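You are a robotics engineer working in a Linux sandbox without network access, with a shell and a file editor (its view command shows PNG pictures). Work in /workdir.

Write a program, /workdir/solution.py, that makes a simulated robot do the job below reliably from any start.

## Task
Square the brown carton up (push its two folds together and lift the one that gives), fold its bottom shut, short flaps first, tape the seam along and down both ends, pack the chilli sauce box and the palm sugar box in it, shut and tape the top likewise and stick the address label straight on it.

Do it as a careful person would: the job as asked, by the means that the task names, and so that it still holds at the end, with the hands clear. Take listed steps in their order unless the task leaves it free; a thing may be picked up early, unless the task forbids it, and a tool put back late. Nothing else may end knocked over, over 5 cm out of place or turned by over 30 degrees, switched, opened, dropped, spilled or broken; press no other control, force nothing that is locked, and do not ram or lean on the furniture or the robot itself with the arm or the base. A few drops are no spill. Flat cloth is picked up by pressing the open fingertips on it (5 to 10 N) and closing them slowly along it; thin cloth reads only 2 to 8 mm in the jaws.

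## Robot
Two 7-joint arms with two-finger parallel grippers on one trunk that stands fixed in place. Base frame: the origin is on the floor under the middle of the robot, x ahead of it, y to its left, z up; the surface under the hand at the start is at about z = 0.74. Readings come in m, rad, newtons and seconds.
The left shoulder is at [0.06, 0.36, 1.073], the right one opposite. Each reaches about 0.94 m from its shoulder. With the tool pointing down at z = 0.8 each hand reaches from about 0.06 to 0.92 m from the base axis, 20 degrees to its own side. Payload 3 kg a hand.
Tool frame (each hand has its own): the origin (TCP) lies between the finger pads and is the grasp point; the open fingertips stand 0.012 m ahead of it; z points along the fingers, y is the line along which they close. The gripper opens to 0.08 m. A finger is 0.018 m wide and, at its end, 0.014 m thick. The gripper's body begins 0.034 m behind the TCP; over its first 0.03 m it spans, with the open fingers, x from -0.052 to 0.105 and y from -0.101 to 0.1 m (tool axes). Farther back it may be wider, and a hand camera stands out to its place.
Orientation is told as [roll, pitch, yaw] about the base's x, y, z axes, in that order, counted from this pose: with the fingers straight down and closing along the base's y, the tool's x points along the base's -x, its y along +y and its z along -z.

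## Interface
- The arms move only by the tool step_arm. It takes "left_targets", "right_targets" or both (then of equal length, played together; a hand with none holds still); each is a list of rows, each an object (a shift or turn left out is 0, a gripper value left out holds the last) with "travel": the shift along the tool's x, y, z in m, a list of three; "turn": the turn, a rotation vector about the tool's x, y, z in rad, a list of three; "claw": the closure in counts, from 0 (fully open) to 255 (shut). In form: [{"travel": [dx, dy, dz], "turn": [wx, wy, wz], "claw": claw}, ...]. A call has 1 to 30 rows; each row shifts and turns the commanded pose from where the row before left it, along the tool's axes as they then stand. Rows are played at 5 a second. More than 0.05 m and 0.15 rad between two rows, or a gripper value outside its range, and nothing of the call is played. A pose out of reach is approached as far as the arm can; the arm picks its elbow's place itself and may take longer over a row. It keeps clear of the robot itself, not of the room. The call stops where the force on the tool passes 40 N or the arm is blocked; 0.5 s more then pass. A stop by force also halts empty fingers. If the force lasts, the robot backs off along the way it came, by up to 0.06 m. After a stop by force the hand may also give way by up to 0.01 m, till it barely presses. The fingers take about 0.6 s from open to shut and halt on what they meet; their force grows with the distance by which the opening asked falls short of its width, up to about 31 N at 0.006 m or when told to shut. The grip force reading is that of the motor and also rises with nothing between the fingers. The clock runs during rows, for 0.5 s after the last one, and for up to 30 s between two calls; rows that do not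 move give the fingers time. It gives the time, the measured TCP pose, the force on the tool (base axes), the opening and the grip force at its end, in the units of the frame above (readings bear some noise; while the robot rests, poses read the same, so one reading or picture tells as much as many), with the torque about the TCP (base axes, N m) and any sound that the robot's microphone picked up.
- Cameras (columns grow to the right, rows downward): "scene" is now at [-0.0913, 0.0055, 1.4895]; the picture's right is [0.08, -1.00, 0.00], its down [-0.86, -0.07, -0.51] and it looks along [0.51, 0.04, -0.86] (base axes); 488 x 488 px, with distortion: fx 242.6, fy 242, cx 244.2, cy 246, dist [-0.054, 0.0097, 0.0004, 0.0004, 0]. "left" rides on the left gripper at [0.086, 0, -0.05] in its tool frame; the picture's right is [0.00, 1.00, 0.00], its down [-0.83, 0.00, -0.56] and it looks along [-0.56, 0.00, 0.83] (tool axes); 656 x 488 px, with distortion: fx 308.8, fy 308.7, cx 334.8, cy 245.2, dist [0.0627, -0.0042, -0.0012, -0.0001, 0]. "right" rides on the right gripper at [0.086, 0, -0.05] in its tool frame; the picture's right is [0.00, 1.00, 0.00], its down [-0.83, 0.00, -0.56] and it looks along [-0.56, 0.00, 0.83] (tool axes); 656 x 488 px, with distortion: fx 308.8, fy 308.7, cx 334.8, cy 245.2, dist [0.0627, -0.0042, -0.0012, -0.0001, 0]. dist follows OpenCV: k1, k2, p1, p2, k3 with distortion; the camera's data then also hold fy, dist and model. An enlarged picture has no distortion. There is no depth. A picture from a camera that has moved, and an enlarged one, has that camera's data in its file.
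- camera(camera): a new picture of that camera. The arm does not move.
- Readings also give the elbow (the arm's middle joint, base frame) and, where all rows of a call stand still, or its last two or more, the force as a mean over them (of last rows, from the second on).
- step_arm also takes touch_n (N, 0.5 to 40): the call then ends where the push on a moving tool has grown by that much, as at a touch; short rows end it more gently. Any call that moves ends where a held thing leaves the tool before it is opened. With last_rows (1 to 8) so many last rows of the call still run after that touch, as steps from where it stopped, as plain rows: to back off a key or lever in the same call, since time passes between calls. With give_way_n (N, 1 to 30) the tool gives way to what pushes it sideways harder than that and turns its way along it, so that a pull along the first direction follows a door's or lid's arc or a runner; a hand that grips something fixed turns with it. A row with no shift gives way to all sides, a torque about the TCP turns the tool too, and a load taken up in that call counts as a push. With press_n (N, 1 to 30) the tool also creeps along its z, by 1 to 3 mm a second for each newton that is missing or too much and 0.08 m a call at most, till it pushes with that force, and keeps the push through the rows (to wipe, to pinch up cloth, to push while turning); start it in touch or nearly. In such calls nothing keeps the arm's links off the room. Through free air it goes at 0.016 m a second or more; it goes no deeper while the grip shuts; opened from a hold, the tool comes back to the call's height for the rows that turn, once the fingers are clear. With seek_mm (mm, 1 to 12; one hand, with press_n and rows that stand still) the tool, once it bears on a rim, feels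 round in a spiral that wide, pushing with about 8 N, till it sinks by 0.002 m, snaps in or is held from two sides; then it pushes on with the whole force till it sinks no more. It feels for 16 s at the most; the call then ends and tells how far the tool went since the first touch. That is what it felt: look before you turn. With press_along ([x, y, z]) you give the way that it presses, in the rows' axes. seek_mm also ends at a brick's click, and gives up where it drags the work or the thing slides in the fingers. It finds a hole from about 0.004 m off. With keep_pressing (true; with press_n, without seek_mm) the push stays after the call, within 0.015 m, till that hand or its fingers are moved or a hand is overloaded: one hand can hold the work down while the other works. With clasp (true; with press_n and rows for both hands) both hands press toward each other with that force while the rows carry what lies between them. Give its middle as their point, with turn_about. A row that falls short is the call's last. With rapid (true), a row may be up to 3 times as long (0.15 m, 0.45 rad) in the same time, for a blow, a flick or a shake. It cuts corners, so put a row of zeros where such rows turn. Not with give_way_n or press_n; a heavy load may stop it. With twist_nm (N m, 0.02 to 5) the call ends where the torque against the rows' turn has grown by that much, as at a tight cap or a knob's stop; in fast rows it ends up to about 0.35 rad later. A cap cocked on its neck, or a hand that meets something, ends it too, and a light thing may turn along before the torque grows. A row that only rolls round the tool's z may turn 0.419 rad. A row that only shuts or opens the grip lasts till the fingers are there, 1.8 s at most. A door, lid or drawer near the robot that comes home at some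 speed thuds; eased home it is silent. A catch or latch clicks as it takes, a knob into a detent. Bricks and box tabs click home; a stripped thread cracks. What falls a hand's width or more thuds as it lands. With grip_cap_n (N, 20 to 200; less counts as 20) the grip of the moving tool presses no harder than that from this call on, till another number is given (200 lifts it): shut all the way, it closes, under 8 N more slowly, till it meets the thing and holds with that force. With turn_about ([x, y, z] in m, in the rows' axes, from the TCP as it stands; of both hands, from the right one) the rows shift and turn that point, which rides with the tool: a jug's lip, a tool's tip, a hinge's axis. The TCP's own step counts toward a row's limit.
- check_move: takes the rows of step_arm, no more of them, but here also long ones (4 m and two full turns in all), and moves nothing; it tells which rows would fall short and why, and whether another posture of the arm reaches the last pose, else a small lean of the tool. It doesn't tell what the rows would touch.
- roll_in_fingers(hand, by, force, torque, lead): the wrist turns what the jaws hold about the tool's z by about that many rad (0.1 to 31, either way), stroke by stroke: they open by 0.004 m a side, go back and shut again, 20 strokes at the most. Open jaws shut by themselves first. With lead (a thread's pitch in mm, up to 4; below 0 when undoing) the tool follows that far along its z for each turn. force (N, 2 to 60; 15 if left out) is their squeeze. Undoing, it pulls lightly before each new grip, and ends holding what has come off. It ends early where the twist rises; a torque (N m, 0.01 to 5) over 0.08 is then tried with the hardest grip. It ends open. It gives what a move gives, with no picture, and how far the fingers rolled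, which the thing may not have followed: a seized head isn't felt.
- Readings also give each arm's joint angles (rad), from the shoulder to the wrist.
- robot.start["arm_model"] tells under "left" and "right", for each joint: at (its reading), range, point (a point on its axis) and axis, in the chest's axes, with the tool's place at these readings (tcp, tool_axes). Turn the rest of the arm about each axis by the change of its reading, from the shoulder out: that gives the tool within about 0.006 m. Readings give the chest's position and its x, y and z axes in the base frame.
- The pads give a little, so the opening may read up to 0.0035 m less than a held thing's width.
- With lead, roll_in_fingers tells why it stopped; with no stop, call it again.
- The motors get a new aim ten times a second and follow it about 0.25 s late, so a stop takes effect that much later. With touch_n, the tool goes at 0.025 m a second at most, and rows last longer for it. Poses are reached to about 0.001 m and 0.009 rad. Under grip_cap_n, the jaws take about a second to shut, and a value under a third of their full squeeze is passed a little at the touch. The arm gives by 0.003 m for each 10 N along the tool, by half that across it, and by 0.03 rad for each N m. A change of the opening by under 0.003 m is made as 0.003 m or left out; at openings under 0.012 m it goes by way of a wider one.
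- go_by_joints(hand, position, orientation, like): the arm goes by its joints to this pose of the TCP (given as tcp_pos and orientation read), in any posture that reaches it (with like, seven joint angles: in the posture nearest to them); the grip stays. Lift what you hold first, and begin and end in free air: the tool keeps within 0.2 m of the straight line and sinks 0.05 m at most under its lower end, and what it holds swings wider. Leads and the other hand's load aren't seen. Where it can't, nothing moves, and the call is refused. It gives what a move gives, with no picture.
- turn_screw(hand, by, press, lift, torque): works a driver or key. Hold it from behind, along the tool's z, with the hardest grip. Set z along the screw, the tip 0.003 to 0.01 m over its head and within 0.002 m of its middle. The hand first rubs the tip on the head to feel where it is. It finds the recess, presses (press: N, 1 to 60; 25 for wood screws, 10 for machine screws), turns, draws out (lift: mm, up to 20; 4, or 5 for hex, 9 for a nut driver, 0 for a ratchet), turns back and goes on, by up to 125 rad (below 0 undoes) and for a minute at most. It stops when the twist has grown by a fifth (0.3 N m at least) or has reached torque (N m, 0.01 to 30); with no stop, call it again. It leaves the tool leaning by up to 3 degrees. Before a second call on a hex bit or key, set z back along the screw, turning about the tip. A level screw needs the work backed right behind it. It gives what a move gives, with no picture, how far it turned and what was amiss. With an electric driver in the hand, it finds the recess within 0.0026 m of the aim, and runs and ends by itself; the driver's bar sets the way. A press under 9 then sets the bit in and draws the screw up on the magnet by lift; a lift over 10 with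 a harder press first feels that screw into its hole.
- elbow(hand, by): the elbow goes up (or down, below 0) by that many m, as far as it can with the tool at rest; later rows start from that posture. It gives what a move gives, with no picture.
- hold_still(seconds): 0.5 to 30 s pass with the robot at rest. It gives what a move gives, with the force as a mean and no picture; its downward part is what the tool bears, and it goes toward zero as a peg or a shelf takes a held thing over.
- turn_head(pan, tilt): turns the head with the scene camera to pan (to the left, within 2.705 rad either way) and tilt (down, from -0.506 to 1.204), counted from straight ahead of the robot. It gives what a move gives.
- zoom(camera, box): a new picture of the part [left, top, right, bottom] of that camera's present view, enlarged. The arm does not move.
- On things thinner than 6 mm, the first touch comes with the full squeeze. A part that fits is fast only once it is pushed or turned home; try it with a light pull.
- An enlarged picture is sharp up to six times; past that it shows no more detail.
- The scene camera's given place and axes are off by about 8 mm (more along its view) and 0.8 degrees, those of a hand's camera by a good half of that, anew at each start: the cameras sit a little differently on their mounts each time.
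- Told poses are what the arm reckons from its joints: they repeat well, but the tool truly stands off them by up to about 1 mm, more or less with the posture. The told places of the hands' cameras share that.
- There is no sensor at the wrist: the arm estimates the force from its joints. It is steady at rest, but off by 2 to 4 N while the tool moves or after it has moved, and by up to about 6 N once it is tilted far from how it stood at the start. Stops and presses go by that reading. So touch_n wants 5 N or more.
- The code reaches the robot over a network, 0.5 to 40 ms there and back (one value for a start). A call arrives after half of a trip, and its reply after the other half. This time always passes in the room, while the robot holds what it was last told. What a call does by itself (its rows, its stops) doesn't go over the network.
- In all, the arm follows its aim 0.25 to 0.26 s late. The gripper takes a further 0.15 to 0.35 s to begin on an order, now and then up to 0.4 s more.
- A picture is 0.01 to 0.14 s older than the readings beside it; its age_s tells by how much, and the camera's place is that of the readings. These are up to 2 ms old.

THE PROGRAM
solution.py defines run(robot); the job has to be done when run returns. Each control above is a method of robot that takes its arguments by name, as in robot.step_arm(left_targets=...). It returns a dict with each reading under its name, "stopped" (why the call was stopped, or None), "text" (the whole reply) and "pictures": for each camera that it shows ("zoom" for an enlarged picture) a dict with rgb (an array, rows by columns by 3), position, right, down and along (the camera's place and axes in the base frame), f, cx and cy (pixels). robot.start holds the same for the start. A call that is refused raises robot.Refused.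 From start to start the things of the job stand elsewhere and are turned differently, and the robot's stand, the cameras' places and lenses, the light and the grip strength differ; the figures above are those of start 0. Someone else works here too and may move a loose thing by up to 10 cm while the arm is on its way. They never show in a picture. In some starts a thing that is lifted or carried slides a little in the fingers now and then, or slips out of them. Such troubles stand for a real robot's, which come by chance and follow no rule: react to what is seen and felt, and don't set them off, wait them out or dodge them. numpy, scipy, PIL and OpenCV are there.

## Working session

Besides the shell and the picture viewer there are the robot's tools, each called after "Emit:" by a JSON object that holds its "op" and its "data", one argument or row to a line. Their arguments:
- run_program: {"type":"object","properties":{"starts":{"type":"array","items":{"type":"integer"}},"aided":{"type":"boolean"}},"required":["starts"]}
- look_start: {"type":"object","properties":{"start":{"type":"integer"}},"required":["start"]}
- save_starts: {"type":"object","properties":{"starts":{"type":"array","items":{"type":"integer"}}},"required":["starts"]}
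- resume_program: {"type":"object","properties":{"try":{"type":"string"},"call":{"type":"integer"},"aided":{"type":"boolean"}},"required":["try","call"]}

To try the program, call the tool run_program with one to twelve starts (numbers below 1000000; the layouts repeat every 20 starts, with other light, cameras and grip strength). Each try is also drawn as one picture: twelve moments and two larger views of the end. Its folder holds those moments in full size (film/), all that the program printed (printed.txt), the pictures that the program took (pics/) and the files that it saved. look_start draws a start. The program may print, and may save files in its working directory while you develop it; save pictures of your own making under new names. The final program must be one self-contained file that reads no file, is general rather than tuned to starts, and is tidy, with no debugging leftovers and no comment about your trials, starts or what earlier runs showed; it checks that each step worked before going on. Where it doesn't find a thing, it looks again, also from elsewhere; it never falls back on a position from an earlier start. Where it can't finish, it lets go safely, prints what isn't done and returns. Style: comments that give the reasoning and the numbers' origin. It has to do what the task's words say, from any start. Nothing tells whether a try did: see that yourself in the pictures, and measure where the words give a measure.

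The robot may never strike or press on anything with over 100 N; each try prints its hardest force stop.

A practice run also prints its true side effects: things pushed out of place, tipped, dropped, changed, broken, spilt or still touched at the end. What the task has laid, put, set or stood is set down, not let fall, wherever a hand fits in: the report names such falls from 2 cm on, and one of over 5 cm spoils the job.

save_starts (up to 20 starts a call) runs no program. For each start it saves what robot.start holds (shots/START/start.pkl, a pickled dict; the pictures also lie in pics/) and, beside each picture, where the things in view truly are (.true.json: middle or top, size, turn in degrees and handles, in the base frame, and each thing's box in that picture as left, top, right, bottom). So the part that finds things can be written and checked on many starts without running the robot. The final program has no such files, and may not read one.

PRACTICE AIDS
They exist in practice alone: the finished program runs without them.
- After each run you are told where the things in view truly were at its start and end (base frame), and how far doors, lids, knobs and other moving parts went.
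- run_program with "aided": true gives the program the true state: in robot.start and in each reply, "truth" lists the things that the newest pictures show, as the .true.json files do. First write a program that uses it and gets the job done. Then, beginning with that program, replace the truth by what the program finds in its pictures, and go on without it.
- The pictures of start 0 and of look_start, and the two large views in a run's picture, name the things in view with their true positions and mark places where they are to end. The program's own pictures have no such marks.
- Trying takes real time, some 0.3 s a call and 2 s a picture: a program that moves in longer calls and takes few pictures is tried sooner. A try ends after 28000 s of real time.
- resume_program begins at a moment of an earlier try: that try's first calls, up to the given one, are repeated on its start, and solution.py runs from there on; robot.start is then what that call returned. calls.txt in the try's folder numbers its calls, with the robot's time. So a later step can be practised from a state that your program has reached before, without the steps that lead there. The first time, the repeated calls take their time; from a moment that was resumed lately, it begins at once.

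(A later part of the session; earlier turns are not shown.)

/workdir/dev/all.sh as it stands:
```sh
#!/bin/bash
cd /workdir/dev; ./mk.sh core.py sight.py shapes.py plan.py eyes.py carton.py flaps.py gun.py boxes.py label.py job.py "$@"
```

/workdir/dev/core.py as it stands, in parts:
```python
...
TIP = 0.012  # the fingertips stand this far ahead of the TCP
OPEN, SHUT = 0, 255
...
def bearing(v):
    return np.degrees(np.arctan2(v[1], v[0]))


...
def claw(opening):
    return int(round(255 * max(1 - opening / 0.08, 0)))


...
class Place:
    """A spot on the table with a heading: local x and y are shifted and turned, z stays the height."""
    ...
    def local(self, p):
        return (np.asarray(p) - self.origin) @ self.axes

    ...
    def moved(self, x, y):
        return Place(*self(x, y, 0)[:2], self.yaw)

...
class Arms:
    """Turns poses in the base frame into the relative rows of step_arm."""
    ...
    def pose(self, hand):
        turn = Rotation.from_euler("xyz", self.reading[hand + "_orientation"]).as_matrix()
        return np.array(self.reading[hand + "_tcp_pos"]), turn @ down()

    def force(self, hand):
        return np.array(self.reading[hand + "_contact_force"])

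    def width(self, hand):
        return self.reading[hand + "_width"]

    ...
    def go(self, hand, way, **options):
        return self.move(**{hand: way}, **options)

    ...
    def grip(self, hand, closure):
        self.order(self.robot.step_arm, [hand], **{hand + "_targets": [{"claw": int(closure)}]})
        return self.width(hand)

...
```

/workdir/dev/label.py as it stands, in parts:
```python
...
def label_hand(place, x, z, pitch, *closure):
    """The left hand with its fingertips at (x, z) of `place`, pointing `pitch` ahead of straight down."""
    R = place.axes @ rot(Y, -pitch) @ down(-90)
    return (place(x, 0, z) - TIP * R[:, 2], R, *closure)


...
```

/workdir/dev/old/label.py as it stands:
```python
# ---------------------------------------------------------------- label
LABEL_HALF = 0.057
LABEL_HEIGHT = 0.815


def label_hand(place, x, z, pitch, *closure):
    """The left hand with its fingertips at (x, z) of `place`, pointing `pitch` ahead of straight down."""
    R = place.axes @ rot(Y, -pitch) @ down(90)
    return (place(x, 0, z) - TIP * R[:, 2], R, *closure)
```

```bash
cd /workdir/dev; cat > xlab.py <<'EOF'
def run(robot):
    np.set_printoptions(suppress=True,linewidth=250,precision=4)
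    arms=Arms(robot); p,R=arms.pose('left'); tip=p+TIP*R[:,2]; yaw=bearing(R[:,2])
    place=Place(*tip[:2],yaw).moved(0.12,0); print('place',place.origin,place.yaw,'tip',tip,'pitch',np.degrees(np.arccos(-R[2,2])))
    def say(tag):
        p,R=arms.pose('left'); print(tag,place.local(p+TIP*R[:,2]),'F',arms.force('left'),'w',arms.width('left'),arms.reading['left_finger_force'],np.array(arms.reading['left_joint angles']),arms.reading['stopped'])
        o=robot.camera(camera='left'); robot.zoom(camera='scene',box=[150,150,250,250])
        print('   ',[(t['name'],t['centre'],t['yaw']) for t in o.get('truth',[]) if 'label' in t['name']])
    say('swing')
    arms.go("left", label_hand(place, -0.075, 0.83, 45, claw(0.036)), step=0.02); say('near')
    arms.go("left", [label_hand(place, x, z, 45) for x, z in ((-0.06, 0.815), (-0.039, 0.815), (-0.034, 0.827))], step=0.005); say('at')
    for i in range(3):
        with suppress(Blocked): arms.grip('left',SHUT)
        say('grip')
EOF
./all.sh xlab.py
```

```text
1782 /workdir/solution.py
```

Emit:
{"op": "resume_program", "data": {
  "try": "136_start1335",
  "call": 512,
  "aided": true
}}

```text
start 1335: the program ran to its end; ended at 926 s after 17 calls; force stops 0; side effects: kit label is still touched; picture: runs/137_start1335/film.png
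truly, at the start (base frame, m): brown carton middle [0.562, -0.206, 0.742], turned -79.0 degrees; chilli sauce box middle [0.552, 0.006, 0.775], turned 30.0 degrees; brown carton inside top [0.518, -0.215, 0.828], turned -79.0 degrees; palm sugar box middle [0.58, 0.244, 0.765], turned -138.0 degrees; address label middle [0.791, 0.052, 0.815], turned -90.0 degrees; brown carton back bottom flap middle [0.504, -0.391, 0.752], turned to 0.0 degrees (shut 90.0, open 0.0); brown carton back wall middle [0.596, -0.373, 0.752], turned to 178.0 degrees (shut 90.0, open 0.0); brown carton front bottom flap middle [0.47, -0.225, 0.742], turned to 0.0 degrees (shut 90.0, open 0.0); brown carton left bottom flap middle [0.467, -0.189, 0.749], turned to 0.0 degrees (shut 90.0, open 0.0); brown carton back top flap middle [0.688, -0.354, 0.752], turned to 0.0 degrees (shut 90.0, open 0.0); brown carton left wall middle [0.555, -0.172, 0.749], turned to 2.0 degrees (shut 90.0, open 0.0); brown carton front top flap middle [0.654, -0.188, 0.742], turned to 0.0 degrees (shut 90.0, open 0.0); brown carton left top flap middle [0.643, -0.154, 0.749], turned to 0.0 degrees (shut 90.0, open 0.0); red tape gun middle [0.636, -0.573, 0.769], turned 13.0 degrees; label feeder middle [0.817, 0.052, 0.777], turned -90.0 degrees
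truly, at the end (base frame, m): brown carton middle [0.637, -0.132, 0.792], turned -78.0 degrees; address label middle [0.801, 0.052, 0.828], turned -90.0 degrees; label feeder middle [0.818, 0.051, 0.777], turned -90.0 degrees; brown carton left wall middle [0.528, -0.033, 0.792], turned to 88.3 degrees (shut 90.0, open 0.0); brown carton left top flap middle [0.538, -0.075, 0.839], turned to 89.7 degrees (shut 90.0, open 0.0); brown carton front top flap middle [0.595, -0.141, 0.843], turned to 90.0 degrees (shut 90.0, open 0.0); brown carton back top flap middle [0.51, -0.163, 0.843], turned to 90.0 degrees (shut 90.0, open 0.0); brown carton right top flap middle [0.567, -0.229, 0.839], turned to 89.7 degrees (shut 90.0, open 0.0); brown carton back wall middle [0.468, -0.172, 0.792], turned to 91.7 degrees (shut 90.0, open 0.0); brown carton right wall middle [0.577, -0.271, 0.792], turned to 88.3 degrees (shut 90.0, open 0.0); red tape gun middle [0.64, -0.573, 0.769], turned 12.0 degrees; leaflet middle [0.96, -0.334, 0.873], turned -100.0 degrees
truly, parts that move: brown carton back bottom flap turns from 90 (shut) to 0 (open) degrees: 0 at the start, -88.9 to 90 on the way, 90 at the end; brown carton back wall turns from 90 (shut) to 0 (open) degrees: 178 at the start, 45 to 178 on the way, 91.7 at the end; brown carton front bottom flap turns from 90 (shut) to 0 (open) degrees: 0 at the start, -1.5 to 90 on the way, 90 at the end; brown carton left bottom flap turns from 90 (shut) to 0 (open) degrees: 0 at the start, 0 to 89.7 on the way, 89.7 at the end; brown carton back top flap turns from 90 (shut) to 0 (open) degrees: 0 at the start, -89 to 90.1 on the way, 90 at the end; brown carton left wall turns from 90 (shut) to 0 (open) degrees: 2 at the start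, 2 to 135 on the way, 88.3 at the end; brown carton front top flap turns from 90 (shut) to 0 (open) degrees: 0 at the start, -89.2 to 90.1 on the way, 90 at the end; brown carton left top flap turns from 90 (shut) to 0 (open) degrees: 0 at the start, 0 to 89.8 on the way, 89.7 at the end
place [0.7913 0.053  0.    ] -0.5846274101831487 tip [0.6713 0.0542 0.9297] pitch 44.97718691776962
swing [-0.12   -0.      0.9297] F [-0.5  1.2 -0.5] w 0.0799 0.1 [-0.384  0.634  0.949  2.002 -1.819  0.681  0.227] None
    [('address label', [0.791, 0.052, 0.815], -90.0), ('label feeder', [0.817, 0.052, 0.777], -90.0)]
near [-0.075  -0.0005  0.83  ] F [-0.9  0.4 -1.2] w 0.036 0.0 [-0.25   0.918  0.805  1.789 -2.026  0.7    0.281] None
    [('address label', [0.791, 0.052, 0.815], -90.0), ('label feeder', [0.817, 0.052, 0.777], -90.0)]
at [-0.0354 -0.0011  0.8284] F [-6.1  1.9  0.6] w 0.0364 0.8 [-0.211  0.997  0.78   1.637 -1.974  0.67   0.171] None
    [('address label', [0.791, 0.052, 0.82], -90.0), ('label feeder', [0.817, 0.052, 0.777], -90.0)]
grip [-0.0337 -0.0013  0.8328] F [-5.4  1.8  8. ] w 0.0003 36.2 [-0.211  0.99   0.78   1.639 -1.986  0.67   0.185] None
    [('address label', [0.801, 0.052, 0.828], -90.0), ('label feeder', [0.818, 0.051, 0.777], -90.0)]
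grip [-0.0334 -0.0015  0.8331] F [-4.1  1.3  8.1] w 0.0003 36.8 [-0.211  0.99   0.78   1.637 -1.988  0.67   0.187] None
    [('address label', [0.801, 0.052, 0.828], -90.0), ('label feeder', [0.818, 0.051, 0.777], -90.0)]
grip [-0.0334 -0.0012  0.8331] F [-4.5  1.1  8.8] w 0.0003 37.2 [-0.211  0.99   0.78   1.637 -1.99   0.668  0.187] None
    [('address label', [0.801, 0.052, 0.828], -90.0), ('label feeder', [0.818, 0.051, 0.777], -90.0)]
```

```bash
cd /workdir/dev; cat > xlab.py <<'EOF'
def run(robot):
    np.set_printoptions(suppress=True,linewidth=250,precision=4)
    arms=Arms(robot); p,R=arms.pose('left'); tip=p+TIP*R[:,2]; yaw=bearing(R[:,2])
    place=Place(*tip[:2],yaw).moved(0.12,0)
    def say(tag):
        p,R=arms.pose('left'); print(tag,place.local(p+TIP*R[:,2]),'F',arms.force('left'),'w',arms.width('left'),arms.reading['left_finger_force'],arms.reading['stopped'])
    arms.go("left", label_hand(place, -0.075, 0.83, 45, claw(0.036)), step=0.02); say('near')
    arms.go("left", [label_hand(place, x, z, 45) for x, z in ((-0.06, 0.815), (-0.039, 0.815), (-0.034, 0.827))], step=0.005); say('at')
    for i in range(2):
        with suppress(Blocked): arms.grip('left',SHUT)
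        say('grip')
    for point in ((-0.033, 0.835, 35), (-0.01, 0.865, 20), (0.03, 0.905, 10), (0.03, 0.975, 10)):
        with suppress(Blocked): arms.go("left", label_hand(place, *point), step=0.01)
        say('peel')
EOF
./all.sh xlab.py; for r in /workdir/runs/13[256]_*; do python3 - $r <<'EOF'
import sys
L=[l.split() for l in open(sys.argv[1]+'/calls.txt') if l[0].isdigit()]
k=[i for i,l in enumerate(L) if l[3]=='camera'][-1]
print(sys.argv[1][14:],[ (L[i][3][:4],round(float(L[i][1])-float(L[i-1][1]),1)) for i in range(k+1,min(k+8,len(L)))])
EOF
done
```

```text
1782 /workdir/solution.py
132_start1100 [('go_b', 4.7), ('step', 1.7), ('step', 3.2), ('step', 1.1), ('step', 0.7), ('step', 4.5), ('step', 4.3)]
132_start1101 [('go_b', 4.0), ('step', 1.7), ('step', 3.1), ('step', 1.1), ('step', 0.8), ('step', 4.5), ('step', 4.5)]
132_start1102 [('go_b', 3.4), ('step', 1.7), ('step', 3.1), ('step', 1.4), ('step', 0.7), ('step', 4.5), ('step', 3.9)]
132_start1103 [('go_b', 3.2), ('step', 1.7), ('step', 3.2), ('step', 1.1), ('step', 0.8), ('step', 4.5), ('step', 4.1)]
132_start1106 [('step', 1.4), ('go_b', 1.8), ('zoom', 0.1), ('step', 3.3), ('step', 1.4)]
132_start1107 [('go_b', 3.9), ('step', 1.8), ('step', 3.1), ('step', 1.2), ('step', 0.7), ('step', 5.0), ('step', 4.4)]
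132_start1109 [('go_b', 3.2), ('step', 1.8), ('step', 3.1), ('step', 1.2), ('step', 0.7), ('step', 4.6), ('step', 3.7)]
132_start1110 [('go_b', 2.9), ('step', 1.7), ('step', 3.2), ('step', 1.1), ('step', 0.8), ('step', 4.5), ('step', 4.0)]
132_start1112 [('go_b', 4.4), ('step', 1.7), ('step', 3.1), ('step', 1.1), ('step', 0.7), ('step', 4.5), ('step', 3.7)]
132_start1115 [('go_b', 3.0), ('step', 1.8), ('step', 3.1), ('step', 1.2), ('step', 0.7), ('step', 4.6), ('step', 4.3)]
132_start1117 [('go_b', 2.6), ('step', 1.8), ('step', 3.1), ('step', 1.5), ('step', 0.8), ('step', 4.5), ('step', 3.9)]
132_start1118 [('go_b', 2.9), ('step', 1.7), ('step', 3.1), ('step', 1.1), ('step', 0.7), ('step', 4.5), ('step', 3.9)]
135_start1200 [('go_b', 4.8), ('step', 2.5), ('step', 3.1), ('step', 1.3), ('step', 0.7), ('step', 4.5), ('step', 4.4)]
135_start1204 [('go_b', 3.1), ('step', 1.7), ('step', 3.1), ('step', 1.4), ('step', 0.7), ('step', 4.5), ('step', 3.8)]
135_start1205 [('go_b', 4.1), ('step', 1.8), ('step', 3.1), ('step', 1.1), ('step', 0.8), ('step', 4.5), ('step', 4.2)]
135_start1206 [('go_b', 4.1), ('step', 1.7), ('step', 3.1), ('step', 1.5), ('step', 0.7), ('step', 4.5), ('step', 4.1)]
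135_start1207 [('go_b', 4.0), ('step', 1.8), ('step', 3.1), ('step', 1.1), ('step', 0.8), ('step', 5.0), ('step', 4.5)]
135_start1208 [('go_b', 3.9), ('step', 1.7), ('step', 3.1), ('step', 1.1), ('step', 0.7), ('step', 4.6), ('step', 4.1)]
135_start1211 [('go_b', 2.7), ('step', 1.7), ('step', 3.1), ('step', 1.2), ('step', 0.7), ('step', 4.5), ('step', 4.5)]
135_start1213 [('go_b', 3.2), ('step', 2.4), ('step', 3.2), ('step', 1.3), ('step', 0.7), ('step', 4.5), ('step', 3.9)]
135_start1214 [('go_b', 3.3), ('step', 1.8), ('step', 3.1), ('step', 1.1), ('step', 0.8), ('step', 4.5), ('step', 3.9)]
135_start1215 [('go_b', 3.0), ('step', 1.7), ('step', 3.1), ('step', 1.2), ('step', 0.7), ('step', 4.5), ('step', 4.3)]
135_start1216 [('go_b', 3.6), ('step', 1.7), ('step', 3.1), ('step', 1.1), ('step', 0.7), ('step', 4.5), ('step', 3.7)]
135_start1219 [('go_b', 2.7), ('step', 1.7), ('step', 3.1), ('step', 1.1), ('step', 0.7), ('step', 4.5), ('step', 4.0)]
136_start1301 [('go_b', 4.0), ('step', 1.7), ('step', 3.1), ('step', 1.1), ('step', 0.7), ('step', 4.5), ('step', 4.5)]
136_start1302 [('go_b', 4.1), ('step', 1.8), ('step', 3.1), ('step', 1.1), ('step', 0.7), ('step', 4.5), ('step', 3.9)]
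136_start1303 [('go_b', 3.9), ('step', 1.7), ('step', 3.1), ('step', 1.1), ('step', 0.8), ('step', 4.5), ('step', 3.9)]
136_start1309 [('go_b', 3.9), ('step', 1.7), ('step', 3.2), ('step', 1.3), ('step', 0.7), ('step', 4.5), ('step', 4.1)]
136_start1310 [('go_b', 3.6), ('step', 1.7), ('step', 3.2), ('step', 1.1), ('step', 0.7), ('step', 4.5), ('step', 4.1)]
136_start1312 [('go_b', 3.9), ('step', 1.8), ('step', 3.1), ('step', 1.3), ('step', 0.7), ('step', 4.5), ('step', 3.7)]
136_start1317 [('go_b', 3.4), ('step', 1.7), ('step', 3.1), ('step', 1.1), ('step', 0.7), ('step', 4.6), ('step', 3.9)]
136_start1318 [('go_b', 2.9), ('step', 1.8), ('step', 3.1), ('step', 1.3), ('step', 0.8), ('step', 4.5), ('step', 3.9)]
136_start1326 [('go_b', 3.3), ('step', 1.7), ('step', 3.1), ('step', 1.1), ('step', 0.7), ('step', 4.5), ('step', 4.1)]
136_start1327 [('go_b', 4.0), ('step', 1.8), ('step', 3.1), ('step', 1.1), ('step', 0.7), ('step', 4.8), ('step', 4.7)]
136_start1335 [('go_b', 3.8), ('step', 1.7), ('step', 3.1), ('step', 1.1), ('step', 0.8), ('step', 2.0), ('step', 3.0)]
136_start1344 [('go_b', 3.1), ('step', 1.8), ('step', 3.1), ('step', 1.1), ('step', 0.8), ('step', 4.5), ('step', 3.7)]
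```

Emit:
{"op": "resume_program", "data": {
  "try": "136_start1335",
  "call": 512,
  "aided": true
}}

```text
start 1335: the program ran to its end; ended at 932 s after 8 calls; force stops 0; side effects: kit label is still touched; picture: runs/138_start1335/film.png
truly, at the start (base frame, m): brown carton middle [0.562, -0.206, 0.742], turned -79.0 degrees; chilli sauce box middle [0.552, 0.006, 0.775], turned 30.0 degrees; brown carton inside top [0.518, -0.215, 0.828], turned -79.0 degrees; palm sugar box middle [0.58, 0.244, 0.765], turned -138.0 degrees; address label middle [0.791, 0.052, 0.815], turned -90.0 degrees; brown carton back bottom flap middle [0.504, -0.391, 0.752], turned to 0.0 degrees (shut 90.0, open 0.0); brown carton back wall middle [0.596, -0.373, 0.752], turned to 178.0 degrees (shut 90.0, open 0.0); brown carton front bottom flap middle [0.47, -0.225, 0.742], turned to 0.0 degrees (shut 90.0, open 0.0); brown carton left bottom flap middle [0.467, -0.189, 0.749], turned to 0.0 degrees (shut 90.0, open 0.0); brown carton back top flap middle [0.688, -0.354, 0.752], turned to 0.0 degrees (shut 90.0, open 0.0); brown carton left wall middle [0.555, -0.172, 0.749], turned to 2.0 degrees (shut 90.0, open 0.0); brown carton front top flap middle [0.654, -0.188, 0.742], turned to 0.0 degrees (shut 90.0, open 0.0); brown carton left top flap middle [0.643, -0.154, 0.749], turned to 0.0 degrees (shut 90.0, open 0.0); red tape gun middle [0.636, -0.573, 0.769], turned 13.0 degrees; label feeder middle [0.817, 0.052, 0.777], turned -90.0 degrees
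truly, at the end (base frame, m): brown carton middle [0.637, -0.132, 0.792], turned -78.0 degrees; address label middle [0.827, 0.051, 0.938], turned -91.0 degrees; label feeder middle [0.817, 0.052, 0.777], turned -90.0 degrees; brown carton front top flap middle [0.595, -0.141, 0.843], turned to 90.0 degrees (shut 90.0, open 0.0); brown carton left top flap middle [0.538, -0.075, 0.839], turned to 89.7 degrees (shut 90.0, open 0.0); brown carton left wall middle [0.528, -0.033, 0.792], turned to 88.3 degrees (shut 90.0, open 0.0); brown carton left bottom flap middle [0.538, -0.075, 0.745], turned to 89.7 degrees (shut 90.0, open 0.0); brown carton back top flap middle [0.51, -0.163, 0.843], turned to 90.0 degrees (shut 90.0, open 0.0); brown carton right top flap middle [0.567, -0.229, 0.839], turned to 89.7 degrees (shut 90.0, open 0.0); red tape gun middle [0.64, -0.573, 0.769], turned 12.0 degrees; leaflet middle [0.96, -0.334, 0.873], turned -100.0 degrees; brown carton right wall middle [0.577, -0.271, 0.792], turned to 88.3 degrees (shut 90.0, open 0.0)
truly, parts that move: brown carton back bottom flap turns from 90 (shut) to 0 (open) degrees: 0 at the start, 0 to 0 on the way, 0 at the end; brown carton back wall turns from 90 (shut) to 0 (open) degrees: 178 at the start, 91.7 to 178 on the way, 91.7 at the end; brown carton front bottom flap turns from 90 (shut) to 0 (open) degrees: 0 at the start, 0 to 0 on the way, 0 at the end; brown carton left bottom flap turns from 90 (shut) to 0 (open) degrees: 0 at the start, 0 to 89.7 on the way, 89.7 at the end; brown carton back top flap turns from 90 (shut) to 0 (open) degrees: 0 at the start, 0 to 90 on the way, 90 at the end; brown carton left wall turns from 90 (shut) to 0 (open) degrees: 2 at the start, 2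 to 88.3 on the way, 88.3 at the end; brown carton front top flap turns from 90 (shut) to 0 (open) degrees: 0 at the start, 0 to 90 on the way, 90 at the end; brown carton left top flap turns from 90 (shut) to 0 (open) degrees: 0 at the start, 0 to 89.7 on the way, 89.7 at the end
near [-0.0751 -0.0006  0.8305] F [-1.8  0.6 -1.7] w 0.036 0.1 None
at [-0.0355 -0.0009  0.8281] F [-6.7  2.3  0.8] w 0.0364 1.0 None
grip [-0.0322 -0.0001  0.8283] F [-0.4  0.5  1.6] w 0.0003 36.8 None
grip [-0.0322 -0.0001  0.8283] F [0.2 0.7 1.2] w 0.0003 36.8 None
peel [-0.032  -0.0009  0.8348] F [-0.3  0.1 -0.8] w 0.0003 36.9 None
peel [-0.0089 -0.0004  0.8651] F [-1.  -0.9 -1. ] w 0.0003 37.2 None
peel [ 0.0305 -0.0009  0.9052] F [-0.1 -0.8 -1.2] w 0.0003 36.7 None
peel [ 0.0305 -0.0003  0.975 ] F [-0.5  1.2 -0.6] w 0.0003 36.8 None
```

```bash
cd /workdir/dev; cat > xlab.py <<'EOF'
def run(robot):
    np.set_printoptions(suppress=True,linewidth=250,precision=4)
    arms=Arms(robot); rng=np.random.default_rng(1)
    def truth():
        T={t['name']:t for t in robot.camera(camera='left')['truth']}; return T
    def say():
        p,R=arms.pose('left'); return '%s F%s w%.4f %s'%(place.local(p+TIP*R[:,2])[[0,2]],np.round(arms.force('left')),arms.width('left'),'STOP' if arms.reading['stopped'] else '')
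    for k in range(12):
        T=truth(); L=T['address label']; F=T['label feeder']; dx,dz=rng.uniform(-0.002,0.002,2)
        print(k,L['centre'],F['centre'],'off %.1f %.1f'%(dx*1000,dz*1000),end=' | ')
        if L['centre'][2]>0.83: break
        place=Place(*F['centre'][:2],F['yaw']+90).moved(-0.026+dx,0)
        arms.go("left", label_hand(place, -0.075, 0.83, 45, claw(0.036)), step=0.02)
        with suppress(Blocked): arms.go("left", [label_hand(place, x, z+dz, 45) for x, z in ((-0.06, 0.815), (-0.039, 0.815), (-0.034, 0.827))], step=0.005)
        print(say(),end=' | ')
        for i in range(3):
            with suppress(Blocked): arms.grip('left',SHUT)
            print(say(),end=' | ')
        print()
        with suppress(Blocked): arms.grip('left',claw(0.036))
        with suppress(Blocked): arms.go("left", [label_hand(place, x, z, 45) for x, z in ((-0.039, 0.815), (-0.07, 0.81), (-0.1, 0.83),(-0.12, 0.93))], step=0.008)
EOF
./all.sh xlab.py
```

```text
1789 /workdir/solution.py
```

Emit:
{"op": "resume_program", "data": {
  "try": "136_start1335",
  "call": 512,
  "aided": true
}}

```text
start 1335: the program ran to its end; ended at 1085 s after 96 calls; force stops 0; side effects: none; picture: runs/139_start1335/film.png
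truly, at the start (base frame, m): brown carton middle [0.562, -0.206, 0.742], turned -79.0 degrees; chilli sauce box middle [0.552, 0.006, 0.775], turned 30.0 degrees; brown carton inside top [0.518, -0.215, 0.828], turned -79.0 degrees; palm sugar box middle [0.58, 0.244, 0.765], turned -138.0 degrees; address label middle [0.791, 0.052, 0.815], turned -90.0 degrees; brown carton back bottom flap middle [0.504, -0.391, 0.752], turned to 0.0 degrees (shut 90.0, open 0.0); brown carton back wall middle [0.596, -0.373, 0.752], turned to 178.0 degrees (shut 90.0, open 0.0); brown carton front bottom flap middle [0.47, -0.225, 0.742], turned to 0.0 degrees (shut 90.0, open 0.0); brown carton left bottom flap middle [0.467, -0.189, 0.749], turned to 0.0 degrees (shut 90.0, open 0.0); brown carton back top flap middle [0.688, -0.354, 0.752], turned to 0.0 degrees (shut 90.0, open 0.0); brown carton left wall middle [0.555, -0.172, 0.749], turned to 2.0 degrees (shut 90.0, open 0.0); brown carton front top flap middle [0.654, -0.188, 0.742], turned to 0.0 degrees (shut 90.0, open 0.0); brown carton left top flap middle [0.643, -0.154, 0.749], turned to 0.0 degrees (shut 90.0, open 0.0); red tape gun middle [0.636, -0.573, 0.769], turned 13.0 degrees; label feeder middle [0.817, 0.052, 0.777], turned -90.0 degrees
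truly, at the end (base frame, m): brown carton middle [0.637, -0.132, 0.792], turned -78.0 degrees; palm sugar box middle [0.582, -0.126, 0.772], turned -78.0 degrees; address label middle [0.728, 0.047, 0.784], turned -91.0 degrees; brown carton left top flap middle [0.538, -0.075, 0.839], turned to 89.7 degrees (shut 90.0, open 0.0); label feeder middle [0.815, 0.051, 0.777], turned -91.0 degrees; brown carton left wall middle [0.528, -0.033, 0.792], turned to 88.3 degrees (shut 90.0, open 0.0); brown carton front top flap middle [0.595, -0.141, 0.843], turned to 90.0 degrees (shut 90.0, open 0.0); brown carton back top flap middle [0.51, -0.163, 0.843], turned to 90.0 degrees (shut 90.0, open 0.0); brown carton right top flap middle [0.567, -0.229, 0.839], turned to 89.7 degrees (shut 90.0, open 0.0); brown carton back wall middle [0.468, -0.172, 0.792], turned to 91.7 degrees (shut 90.0, open 0.0); brown carton right wall middle [0.577, -0.271, 0.792], turned to 88.3 degrees (shut 90.0, open 0.0); red tape gun middle [0.64, -0.573, 0.769], turned 12.0 degrees
truly, parts that move: brown carton back bottom flap turns from 90 (shut) to 0 (open) degrees: 0 at the start, 0 to 0 on the way, 0 at the end; brown carton back wall turns from 90 (shut) to 0 (open) degrees: 178 at the start, 91.7 to 178 on the way, 91.7 at the end; brown carton front bottom flap turns from 90 (shut) to 0 (open) degrees: 0 at the start, 0 to 0 on the way, 0 at the end; brown carton left bottom flap turns from 90 (shut) to 0 (open) degrees: 0 at the start, 0 to 89.7 on the way, 89.7 at the end; brown carton back top flap turns from 90 (shut) to 0 (open) degrees: 0 at the start, 0 to 90 on the way, 90 at the end; brown carton left wall turns from 90 (shut) to 0 (open) degrees: 2 at the start, 2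 to 88.3 on the way, 88.3 at the end; brown carton front top flap turns from 90 (shut) to 0 (open) degrees: 0 at the start, 0 to 90 on the way, 90 at the end; brown carton left top flap turns from 90 (shut) to 0 (open) degrees: 0 at the start, 0 to 89.7 on the way, 89.7 at the end
-0.032  0.83 ] F[2. 0. 2.] w0.0003  | [-0.032  0.83 ] F[2. 1. 2.] w0.0003  | [-0.032  0.83 ] F[2. 1. 2.] w0.0003  | 
2 [0.79, 0.051, 0.815] [0.816, 0.051, 0.777] off -0.8 -0.3 | [-0.0319  0.8269] F[-2. -1. -1.] w0.0364  | [-0.0325  0.83  ] F[-5.  1.  3.] w0.0003  | [-0.0325  0.83  ] F[-4.  0.  3.] w0.0003  | [-0.0324  0.83  ] F[-5.  1.  4.] w0.0003  | 
3 [0.79, 0.051, 0.815] [0.817, 0.051, 0.777] off 1.3 -0.4 | [-0.0306  0.8269] F[-1. -1. -2.] w0.0364  | [-0.031   0.8271] F[-1. -0. -1.] w0.0003  | [-0.031   0.8272] F[-2.  0. -1.] w0.0003  | [-0.031   0.8272] F[-2. -0. -1.] w0.0003  | 
4 [0.784, 0.051, 0.815] [0.816, 0.051, 0.777] off 0.2 -1.9 | [-0.0307  0.8264] F[-1.  0. -2.] w0.0364  | [-0.0309  0.8264] F[-1.  0. -1.] w0.0003  | [-0.0309  0.8264] F[-1.  0. -1.] w0.0003  | [-0.0308  0.8264] F[-1.  0. -1.] w0.0003  | 
5 [0.776, 0.051, 0.814] [0.815, 0.051, 0.777] off 1.0 0.2 | [-0.03    0.8281] F[-1. -1. -2.] w0.0364  | [-0.0298  0.8287] F[-1.  0. -0.] w0.0007  | [-0.03    0.8285] F[ 0. -0. -1.] w0.0007  | [-0.03    0.8285] F[-2.  0. -0.] w0.0007  | 
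6 [0.773, 0.051, 0.813] [0.815, 0.051, 0.777] off -0.7 1.2 | [-0.0285  0.8295] F[-1.  0. -2.] w0.0357  | [-0.0277  0.8317] F[-1. -0.  1.] w0.0010  | [-0.0277  0.8318] F[-1. -0.  2.] w0.0010  | [-0.0278  0.8318] F[-1. -0.  1.] w0.0010  | 
7 [0.768, 0.051, 0.813] [0.815, 0.051, 0.777] off -0.8 -0.2 | [-0.0275  0.8279] F[-0.  0. -1.] w0.0357  | [-0.0274  0.8279] F[-0. -0. -2.] w0.0000  | [-0.0274  0.8279] F[-0. -0. -2.] w0.0000  | [-0.0274  0.8279] F[-0. -0. -2.] w0.0000  | 
8 [0.768, 0.051, 0.813] [0.815, 0.051, 0.777] off -1.5 -0.4 | [-0.0272  0.8275] F[-1.  0. -0.] w0.0360  | [-0.0273  0.8276] F[-1.  0. -1.] w0.0000  | [-0.0273  0.8276] F[-1.  0. -1.] w0.0000  | [-0.0273  0.8276] F[-1.  0. -1.] w0.0000  | 
9 [0.768, 0.051, 0.814] [0.815, 0.051, 0.777] off -1.2 -1.0 | [-0.0264  0.8282] F[-2.  1.  0.] w0.0360  | [-0.0258  0.8274] F[-1.  0. -0.] w0.0000  | [-0.0259  0.8274] F[-1.  0. -0.] w0.0000  | [-0.0259  0.8275] F[-1.  0. -0.] w0.0000  | 
10 [0.728, 0.047, 0.784] [0.815, 0.051, 0.777] off 1.0 -0.9 | [-0.0248  0.8283] F[-2.  0. -2.] w0.0360  | [-0.0248  0.8282] F[-2.  0. -2.] w0.0000  | [-0.0248  0.8283] F[-2.  0. -2.] w0.0000  | [-0.0248  0.8283] F[-2.  0. -2.] w0.0000  | 
11 [0.728, 0.047, 0.784] [0.815, 0.051, 0.777] off -0.1 1.9 | [-0.024   0.8306] F[-1.  0. -2.] w0.0360  | [-0.0241  0.8306] F[-1.  0. -2.] w0.0000  | [-0.0241  0.8306] F[-1.  0. -2.] w0.0000  | [-0.0241  0.8306] F[-1.  0. -2.] w0.0000  |
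```

```bash
cd /workdir/runs; grep -h "passed its limit\|blocked" 0[89]*/trace.txt 1[0-3]*/trace.txt 2>/dev/null | awk '{for(i=4;i<=5;i++) printf "%s ",$i; print ""}' | sed 's/:[0-9]*//' | sort | uniq -c | sort -rn | head -30; ls -d 0[89]*_* 1[0-3]*_* | while read d; do [ -f $d/state9.pkl ] && echo $d; done | wc -l
```

```text
      6 make_room slide_flat 
      4 right_gun move_gun 
      3 shut_flaps r[ 
      2 stand_bottom_up tip_over 
      2 shut_flaps l[ 
      2 park_box grip_box 
      2 drag_box l[0.575 
      1 withdraw r[0.495 
      1 tidy_gun withdraw 
      1 tidy_gun r[ 
      1 take_label l[0.653 
      1 take_label l[0.632 
      1 take_label l[0.61 
      1 take_label l[ 
      1 take_folds l[0.52 
      1 strip put_gun 
      1 shut_flaps l[0.44 
      1 see_carton withdraw 
      1 open_sleeve l[0.567 
      1 open_sleeve l[0.523 
      1 open_sleeve l[0.522 
      1 open_sleeve l[0.475 
      1 move_gun grip_fallen 
      1 make_room park_box 
      1 draw l[0.886 
      1 draw l[0.823 
      1 draw l[0.796 
      1 drag_box l[0.85 
      1 drag_box l[0.83 
      1 drag_box l[0.809 
57
```

```bash
cd /workdir/dev; cat carton.py flaps.py
```

```text
# ---------------------------------------------------------------- carton
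# In the carton's place, y runs along the seam to the left and x away from the robot.
HALF_LONG, HALF_WIDE = 0.122, 0.087  # to the middle of the board, which is 4 mm thick
BOARD = 0.002                        # half that thickness
WALL, FLAP = 0.101, 0.086
RIM_BOTTOM_UP = TABLE + FLAP + WALL  # height of the long flaps' creases; the short flaps' lie a board lower
RIM_UPRIGHT = TABLE + BOARD + WALL
# Postures for level hands at the carton's ends that keep the elbows up and leave the wrists room to roll.
LEVEL_POSTURE = {"left": (-0.4, 0.85, 0.95, 2.4, 2.0, 0.95, -1.7), "right": (-0.5, 0.8, 0.2, 1.85, 1.0, 1.8, -1.1)}


class Sleeve(Place):
    """The carton's place, with its short walls `skew` degrees out of square: against x, or as it lies against z."""
    SLACK = np.array([0.001, 0.001, 0.3, 0.1])

    def __init__(self, place, skew=0.0, lying=False):
        super().__init__(*place.origin[:2], place.yaw)
        self.skew, self.lying = skew, lying

    def points(self, local):
        lever = local[..., 2:] - TABLE if self.lying else local[..., :1]
        return super().points(local - lever * sin(self.skew) * Y)

    def changed(self, x, y, yaw, skew=0.0):
        return Sleeve(super().changed(x, y, yaw), self.skew + skew, self.lying)


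def walls(low, high):
    """The corners of the walls' outer faces; the creases lie on the inner ones, so each edge has a notch."""
    return np.vstack([block((-HALF_WIDE - BOARD, HALF_WIDE + BOARD), (-0.119, 0.119), (low, high)),
                      block((-0.084, 0.084), (-HALF_LONG - BOARD, HALF_LONG + BOARD), (low + 2 * BOARD, high - 2 * BOARD))])


def foot(rim):
    return TABLE + 2 * BOARD * (rim == RIM_UPRIGHT)


def flap_tips(rim, angles):
    return np.array([(side * (HALF_WIDE + FLAP * sin(angle)), y, rim + FLAP * cos(angle))
                     for side, angle in zip((-1, 1), angles) for y in (-0.1175, 0.1175)])


def shut_shape(rim):
    lids = block((-0.085, 0.085), (-0.1175, 0.1175), (TABLE, rim + BOARD))
    return [(np.vstack([walls(foot(rim), rim - BOARD), lids]), "brown")]


def open_shape(rim, angles=(0, 0)):
    """The walls up to the rim, and the flaps, of which the near and the far one lean out by these angles."""
    flaps = np.vstack([walls(rim - 2 * BOARD, rim + FLAP)[8:], walls(rim - 2 * BOARD, rim)[:8], flap_tips(rim, angles)])
    return [(walls(foot(rim), rim), "brown"), (flaps, None)]


# Let go after squaring, the sleeve springs back by 15 to 20 degrees; the clasp for turning it then sets it square.
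LYING = [(np.vstack([block((-0.137, 0.137), (-0.1175, 0.1175), (TABLE, TABLE + 0.171)),
                     block((-0.133, 0.133), (-0.124, 0.124), (TABLE + 0.006, TABLE + 0.165))]), "brown")]


def slide_flat(arms, way):
    """Press on the flat carton with both hands and slide it through these places; they lean so that a far one can be reached."""
    def hands(place, height):
        return place.way([(np.array([-0.045, 0.105, height]), leaning(unit(Y - X), 20), SHUT),
                          (np.array([0, -0.085, height + 0.0025]), leaning(-Y, 20), SHUT)])

    pressing = 0.761  # the leaning fingertips then lie 3 mm under the upper face, which is higher on the right: 8 N each
    for height, step in ((0.92, 0.045), (pressing + 0.015, 0.045), (pressing, 0.004)):
        arms.move(*hands(way[0], height), step=step)
    arms.move(*map(list, zip(*[hands(place, pressing) for place in way[1:]])), step=0.015)
    arms.move(*hands(way[-1], 0.92))


def fold_hands(hinge, short_up, long_up, squeeze, leans, overlap):
    """Both hands at the two folds of the sleeve, whose lower walls rise from the crease at `hinge`.

    Each fold bears on the inner side of a pair of fingers, `overlap` above their tips.
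    """
    long_out, short_out = rot(X, long_up) @ -Z, rot(X, -short_up) @ -Z
    crease = (TABLE + 2 * BOARD * cos(min(short_up, long_up))) * Z
    folds = (crease + 0.24 * rot(X, long_up) @ Y, crease - 0.17 * rot(X, -short_up) @ Y)
    across = unit(folds[0] - folds[1])
    poses = []
    for side, fold, lean in zip((1, -1), folds, leans):
        R = leaning(side * Y, lean)
        # The creases lie on the board's inner face; the finger meets the outer edge of one of the two walls.
        edge = fold + 2 * BOARD * max(side * long_out, -side * short_out, key=lambda out: out @ R[:, 0])
        p = edge - side * across * squeeze / 2 - R @ (-0.009, 0, TIP - overlap)
        p[2] = max(p[2], TABLE + 0.0025 + TIP * cos(lean) + 0.009 * abs(sin(lean)))
        poses += hinge.way([(p, R, claw(0.06))])
    return poses


# Rise of the short and the long wall (deg), squeeze (m), the hands' leans (deg) and overlap (m).
# Once the left fold is up, the two folds are kept level, so that the push runs square to the fingers.
# The creases spring back, so they are bent on to 132 degrees (they lock at 135) before the long wall is
# laid down.  The left hand leans just enough to clear the wall above it.
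SQUARING = (
    (0, 5, 0.014, (-5, -3), 0.007), (0, 15, 0.012, (0, -3), 0.007), (0, 30, 0.010, (0, -3), 0.007),
    (12, 32, 0.008, (3, 0), 0.008), (25, 33, 0.006, (5, 3), 0.010), (36, 33, 0.004, (7, 5), 0.011),
    (44, 34, 0.004, (9, 5), 0.011), (54, 37, 0.004, (13, 5), 0.011), (64, 40, 0.004, (19, 5), 0.011),
    (75, 43, 0.004, (28, 5), 0.011), (86, 46, 0.003, (38, 5), 0.011), (86, 28, 0.002, (38, 5), 0.009),
    (87, 14, 0.001, (34, 5), 0.007), (88, 5, 0, (30, 5), 0.005))


def squeeze(arms, place):
    """How hard (N) the two hands push toward each other along the place's y."""
    return (arms.force("left") - arms.force("right")) @ place.axes @ Y / 2


def take_folds(arms, hinge):
    """Bring the hands down beside the flat carton and against its two folds; tells whether they found both."""
    wide = fold_hands(hinge, 0, 0, -0.016, (-5, -3), 0.008)
    for height in (0.92, 0.772):
        arms.move(*[(at_height(p, height), R, c) for p, R, c in wide])
    if arms.move(*wide, step=0.004, touch_n=12):
        return False
    with suppress(Blocked):
        arms.move(*fold_hands(hinge, 0, 0, 0.014, (-5, -3), 0.008), step=0.003)
        if squeeze(arms, hinge) > 5:
            return True
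    arms.move(*[raised(pose, 0.003) for pose in wide], step=0.01)
    return False


def open_sleeve(arms, hinge):
    """Push the folds together and lift the left one; ends with the sleeve lying on its long wall."""
    left, right = zip(*[fold_hands(hinge, *shape) for shape in SQUARING])
    arms.bend(0.006, left=left, right=right)
    along = hinge.axes @ Y
    arms.move([arms.shifted("left", 0.02 * along), arms.shifted("left", 0.03 * along + 0.08 * Z)],
              [arms.shifted("right", -0.03 * along), arms.shifted("right", -0.08 * along)], step=0.02)


def clasp_hands(place, point, roll, lean, gap):
    """Both hands with their spread fingertips on the end walls at `point` = (x, z).

    At roll 0 the cameras point down, at 90 toward the robot, at 180 up; `lean` swings the wrists
    toward the cameras' side, about the line through the fingertips.
    """
    poses = []
    for side in (1, -1):
        R = rot(Y, roll) @ leaning(side * Y, 90 + lean)
        reach = TIP * cos(lean) + 0.009 * abs(sin(lean))
        tip = np.array([point[0], side * (HALF_LONG + BOARD + gap + reach - TIP * cos(lean)), point[1]])
        poses += place.way([(tip - TIP * R[:, 2], R, claw(0.045))])
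    return poses


def level_hands(arms, carton):
    for hand, pose in zip(HANDS, clasp_hands(carton, (0, 1.05), 90, 0, 0.08)):
        arms.swing(hand, pose, LEVEL_POSTURE[hand])


def tip_over(arms, start, end, outline, point, lean=0):
    """Clasp the carton by its end walls at `point`, turn its near side up and set it down at `end`.

    `outline` is (half depth, height) of the carton as it stands; the wrists end `lean` degrees over level.
    """
    corners = np.array([(x - point[0], 0, z - point[1]) for x in (-outline[0], outline[0])
                        for z in (TABLE, TABLE + outline[1])])
    # 4 mm too close make 10 N.  A leaning sleeve takes twice that to come square, and only once it is off the table.
    for gap, lift, step in ((0.05, 0.05, 0.045), (0.03, 0, 0.02), (0.006, 0, 0.008), (-0.001, 0, 0.0015), (-0.004, 0.012, 0.0012)):
        arms.move(*clasp_hands(start, (point[0], point[1] + lift), 90, 0, gap), step=step)
    if squeeze(arms, start) < 4:
        raise Trouble("the carton is not between the hands")
    last_x = -(rot(Y, 90) @ corners.mean(0))[0]
    way = []
    for share in np.linspace(0, 1, 13):
        height = TABLE - min((corners @ rot(Y, 90 * share).T)[:, 2])
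        x = point[0] + share * (last_x - point[0])
        way.append(clasp_hands(start.toward(end, share), (x, height + 0.015), 90 + 90 * share, share * lean, -0.004))
    arms.move(*map(list, zip(*way)), step=0.015)
    arms.move(*clasp_hands(end, (last_x, height - 0.001), 180, lean, -0.004), step=0.003)
    if squeeze(arms, end) < 4:
        raise Slipped("the carton slipped from between the hands")
    arms.move(*clasp_hands(end, (last_x, height), 180, lean, 0.03), step=0.005)


def stand_bottom_up(arms, carton, work):
    """Stand the lying sleeve on its far flaps; held high up, so that the hands' bodies clear the table."""
    carton = carton.moved(0, -0.1 * sin(carton.skew))  # where it will be once the hands have pushed it square
    level_hands(arms, carton)
    tip_over(arms, carton, work, (WALL / 2 + FLAP, 2 * (HALF_WIDE + BOARD)), (0, 0.875))


def stand_upright(arms, carton, work):
    """Two quarter turns, each with the fingers on the end walls themselves, clear of the loose flaps."""
    depth, height = HALF_WIDE + BOARD, RIM_BOTTOM_UP + 2 * BOARD - TABLE
    level_hands(arms, carton)
    tip_over(arms, carton, work, (depth, height), (-0.05, 0.877))
    arms.move(*clasp_hands(work, (0.0155, 0.87), 135, 0, 0.05))
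    tip_over(arms, work, work, (height / 2, 2 * depth), (0.0155, 0.87), lean=20)


def side_hands(place, half, top, gap):
    """Both hands pointing down, their open fingers flat on the two walls that lie `half` from the middle."""
    return place.way([(np.array([0, side * (half + gap), top - 0.025]) - R @ (-0.009, 0, TIP), R, OPEN)
                      for side in (1, -1) for R in [leaning(side * Y, 15)]])


def swivel(arms, start, end, half, top):
    """Take the shut carton between both hands and slide it from `start` to `end`."""
    now = np.degrees(np.arctan2(*(arms.aim["left"][0] - arms.aim["right"][0])[:2]))
    if abs(now + start.yaw) > 35:
        over = [side_hands(start.turned(-share * (now + start.yaw)), 0.15, top + 0.1, 0) for share in (2 / 3, 1 / 3)]
        arms.move(*map(list, zip(*over)))
    arms.move(*[[raised(pose, 0.1, OPEN), pose] for pose in side_hands(start, half, top, 0.015)])
    arms.move(*side_hands(start, half, top, -0.002), step=0.004)
    way = [side_hands(start.toward(end, share), half, top, -0.002) for share in np.linspace(0, 1, 10)[1:]]
    arms.move(*map(list, zip(*way)), step=0.02)
    clear = side_hands(end, half, top, 0.015)
    arms.move(*clear, step=0.005)
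    arms.move(*[raised(pose, 0.1) for pose in clear])


def turn_round(arms, carton, work, top):
    """Swap the carton's ends in three turns, as the arms would cross beyond about 60 degrees."""
    swivel(arms, carton, work.turned(45), HALF_LONG + BOARD, top)
    swivel(arms, work.turned(-45), work.turned(45), HALF_WIDE + BOARD, top)
    swivel(arms, work.turned(-45), work, HALF_LONG + BOARD, top)
# ---------------------------------------------------------------- flaps
# For the short flaps, the left elbow goes in and the right one out, which keeps the two wrists apart over the carton.
FOLD_POSTURE = {"left": (-0.9, -0.8, 1.7, 2.4, 2.0, 0.9, -1.8), "right": (-0.7, 0.9, 1.3, 2.1, -1.1, 1.1, -2.2)}
# At the near flap, the left elbow goes forward; else hand and forearm would be in line, where the wrist locks.
NEAR_FLAP_POSTURE = (-0.5, 0.8, 1.4, 2.3, -1.4, 0.7, 1.0)


def on_flap(crease, inward, angle, reach, R, span=(-0.014, 0.014), face=1):
    """The pose in which a fingertip bears on a flap that stands `angle` inward of upright.

    The tip lies `reach` from the crease, on the flap's outer face (1) or its inner one (-1);
    `span` is where the tip is along the tool's y (shut fingers, if left out).
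    """
    corners = np.array([(x, y, TIP) for x in (-0.009, 0.009) for y in span]) @ R.T
    along = cos(angle) * Z + sin(angle) * inward
    normal = face * (sin(angle) * Z - cos(angle) * inward)
    sideways = np.cross(along, normal)
    tip = corners.mean(0)
    return (crease + (reach - tip @ along) * along - (tip @ sideways) * sideways
            + (BOARD - (corners @ normal).min()) * normal, R)


def spread(arms, carton, rim, both):
    """Bend the far long flap outward, and with `both` the near one too; they spring back halfway.

    The empty carton weighs 1 N, so the pushes must cancel, or else the left hand holds the near flap.
    The hands lean apart diagonally, which keeps the left wrist from the right forearm; the right one
    comes upright as it goes out, to stay within its reach.
    """
    near, far = [], []
    for angle, reach, lean in ((16, 0.072, 20), (0, 0.07, 20), (-20, 0.068, 16), (-40, 0.066, 11), (-65, 0.064, 5), (-90, 0.062, 0)):
        for way, side, R in ((near, -1, leaning(rot(Z, -60) @ -X, 28)), (far, 1, leaning(rot(Z, -45) @ X, lean))):
            way.append((*on_flap(np.array([side * HALF_WIDE, 0, rim]), -side * X, angle, reach, R, face=-1), SHUT))
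    if not both:
        near = [(np.array([-HALF_WIDE, 0.085, rim + FLAP - 0.011]), leaning(Y, 30), claw(0.04))] * len(far)
    ways = carton.way(near), carton.way(far)
    if both:
        arms.swing("left", raised(ways[0][0], 0.15), NEAR_FLAP_POSTURE)
    arms.move(*[[raised(way[0], 0.07, way[0][2]), way[0]] for way in ways])
    if not both:
        arms.grip("left", SHUT)
    arms.move(*[[pose[:2] for pose in way[1:]] for way in ways], step=0.01)
    arms.move(*[[way[-2][:2], way[-3][:2]] for way in ways], step=0.025)
    if not both:
        arms.grip("left", claw(0.04))
    arms.move(*[raised(way[-3], 0.08) for way in ways], step=0.025)


def bear_down(arms, free, push):
    """Sink the left hand on shut long flaps till it reads `push` N more than `free`; a mm makes about 3 N."""
    for _ in range(7):
        if arms.force("left")[2] - free > push:
            return
        arms.shift("left", -0.001 * Z)
    raise Blocked("the flaps are not under the left hand")


def fold_short_flaps(arms, carton, rim):
    """They go in together, so that the pushes cancel; the right hand's open fingers end on both and hold the carton down."""
    low = rim - 2 * BOARD
    left = [on_flap(np.array([0.012, HALF_LONG, low]), -Y, angle, reach, leaning(Y, 60))
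            for angle, reach in ((-14, 0.062), (0, 0.055), (15, 0.047), (35, 0.04), (55, 0.032), (75, 0.028), (88, 0.028), (90, 0.028), (90, 0.028))]
    # The right hand stands 40 mm beyond the seam with its camera over the spread flap, to leave room for the near flap.
    right = [on_flap(np.array([0.04, -HALF_LONG, low]), Y, angle, reach, down(180), span=(0.040, 0.054))
             for angle, reach in ((-14, 0.074), (0, 0.072), (18, 0.071), (33, 0.07), (44, 0.07), (52, 0.07), (60, 0.07), (75, 0.072), (90, 0.075))]
    for hand, way, y in zip(HANDS, (left, right), (0.26, -0.28)):
        arms.swing(hand, (carton(0, y, 1.12), carton.axes @ way[0][1]), FOLD_POSTURE[hand])
    arms.move(carton.way([raised(left[0], 0.06, SHUT), left[0]]), carton.way([raised(right[0], 0.06, OPEN), right[0]]))
    arms.bend(0.005, left=carton.way(left[1:]), right=carton.way(right[1:]))
    arms.shift("left", carton.axes @ (0, 0.06, 0.04))
    arms.withdraw("left")


def fold_near_flap(arms, carton, rim):
    """The left fingertip slides toward the crease as it pushes, which turns the push downward; it stays on the flap."""
    way = [on_flap(np.array([-HALF_WIDE, 0.07, rim]), X, angle, reach, leaning(rot(Z, swing) @ -X, 45))
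           for angle, reach, swing in ((-45, 0.073, -65), (-22, 0.072, -65), (0, 0.07, -65), (20, 0.063, -65),
                                       (42, 0.056, -65), (60, 0.05, -65), (75, 0.048, -55), (90, 0.048, -45))]
    way = carton.way(way if rim == RIM_UPRIGHT else way[1:])
    # It comes from below, since from above it would jam on the edge of a spread flap.
    beside = (way[0][0] + carton.axes @ (-0.038, 0.015, -0.012), way[0][1])
    arms.swing("left", (at_height(beside[0], rim + 0.18), beside[1]), NEAR_FLAP_POSTURE)
    with suppress(Short):  # close to the robot, the wrist comes to its end here
        arms.go("left", beside, step=0.02)
    free = arms.force("left")[2]
    arms.bend(0.008, left=way[:-2])
    # From 60 degrees on, the flap keeps the short ones down and the push no longer shifts the carton, so the right hand can leave.
    arms.go("right", [arms.shifted("right", 0.09 * Z), *carton.way([(np.array([0.1, -0.08, rim + 0.12]), leaning(-Y, 13), claw(0.06))])])
    arms.bend(0.008, left=way[-2:])
    bear_down(arms, free, 6)


def fold_far_flap(arms, carton, rim):
    """It is drawn in by the farther of two open fingers, and the nearer one lands on the near flap; then the left hand takes over."""
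    R = leaning(-Y, 13)
    way = [on_flap(np.array([HALF_WIDE, -0.075, rim]), -X, angle, reach, R, span=(-0.044, -0.030))
           for angle, reach in ((-30, 0.076), (-15, 0.076), (0, 0.075), (20, 0.07), (45, 0.06), (70, 0.053), (90, 0.05))]
    behind = (np.array([HALF_WIDE + FLAP + 0.005, -0.075, rim + 0.04]) - R @ (0, -0.030, TIP), R)
    arms.go("right", carton.way([raised(behind, 0.06), behind]))
    arms.bend(0.008, right=carton.way(way))
    arms.shift("left", carton.axes @ (-0.02, 0.02, 0.04))
    arms.withdraw("left")  # which unwinds its wrist
    hold_seam(arms, carton, rim, 5)
    arms.shift("right", carton.axes @ (0, -0.03, 0.08))
    arms.withdraw("right")


def hold_seam(arms, carton, rim, push):
    """Press on both long flaps near the left end with `push` N or a little more, a finger on each."""
    pose = on_flap(np.array([0, 0.095, rim]), -X, 90, 0, leaning(Y, 20))
    arms.go("left", carton.way([raised(pose, 0.09, claw(0.06))]))
    free = arms.force("left")[2]
    arms.go("left", carton.way([raised(pose, 0.008)]), step=0.02)
    arms.go("left", carton.way([raised(pose, -0.002)]), step=0.003)
    bear_down(arms, free, push)
```

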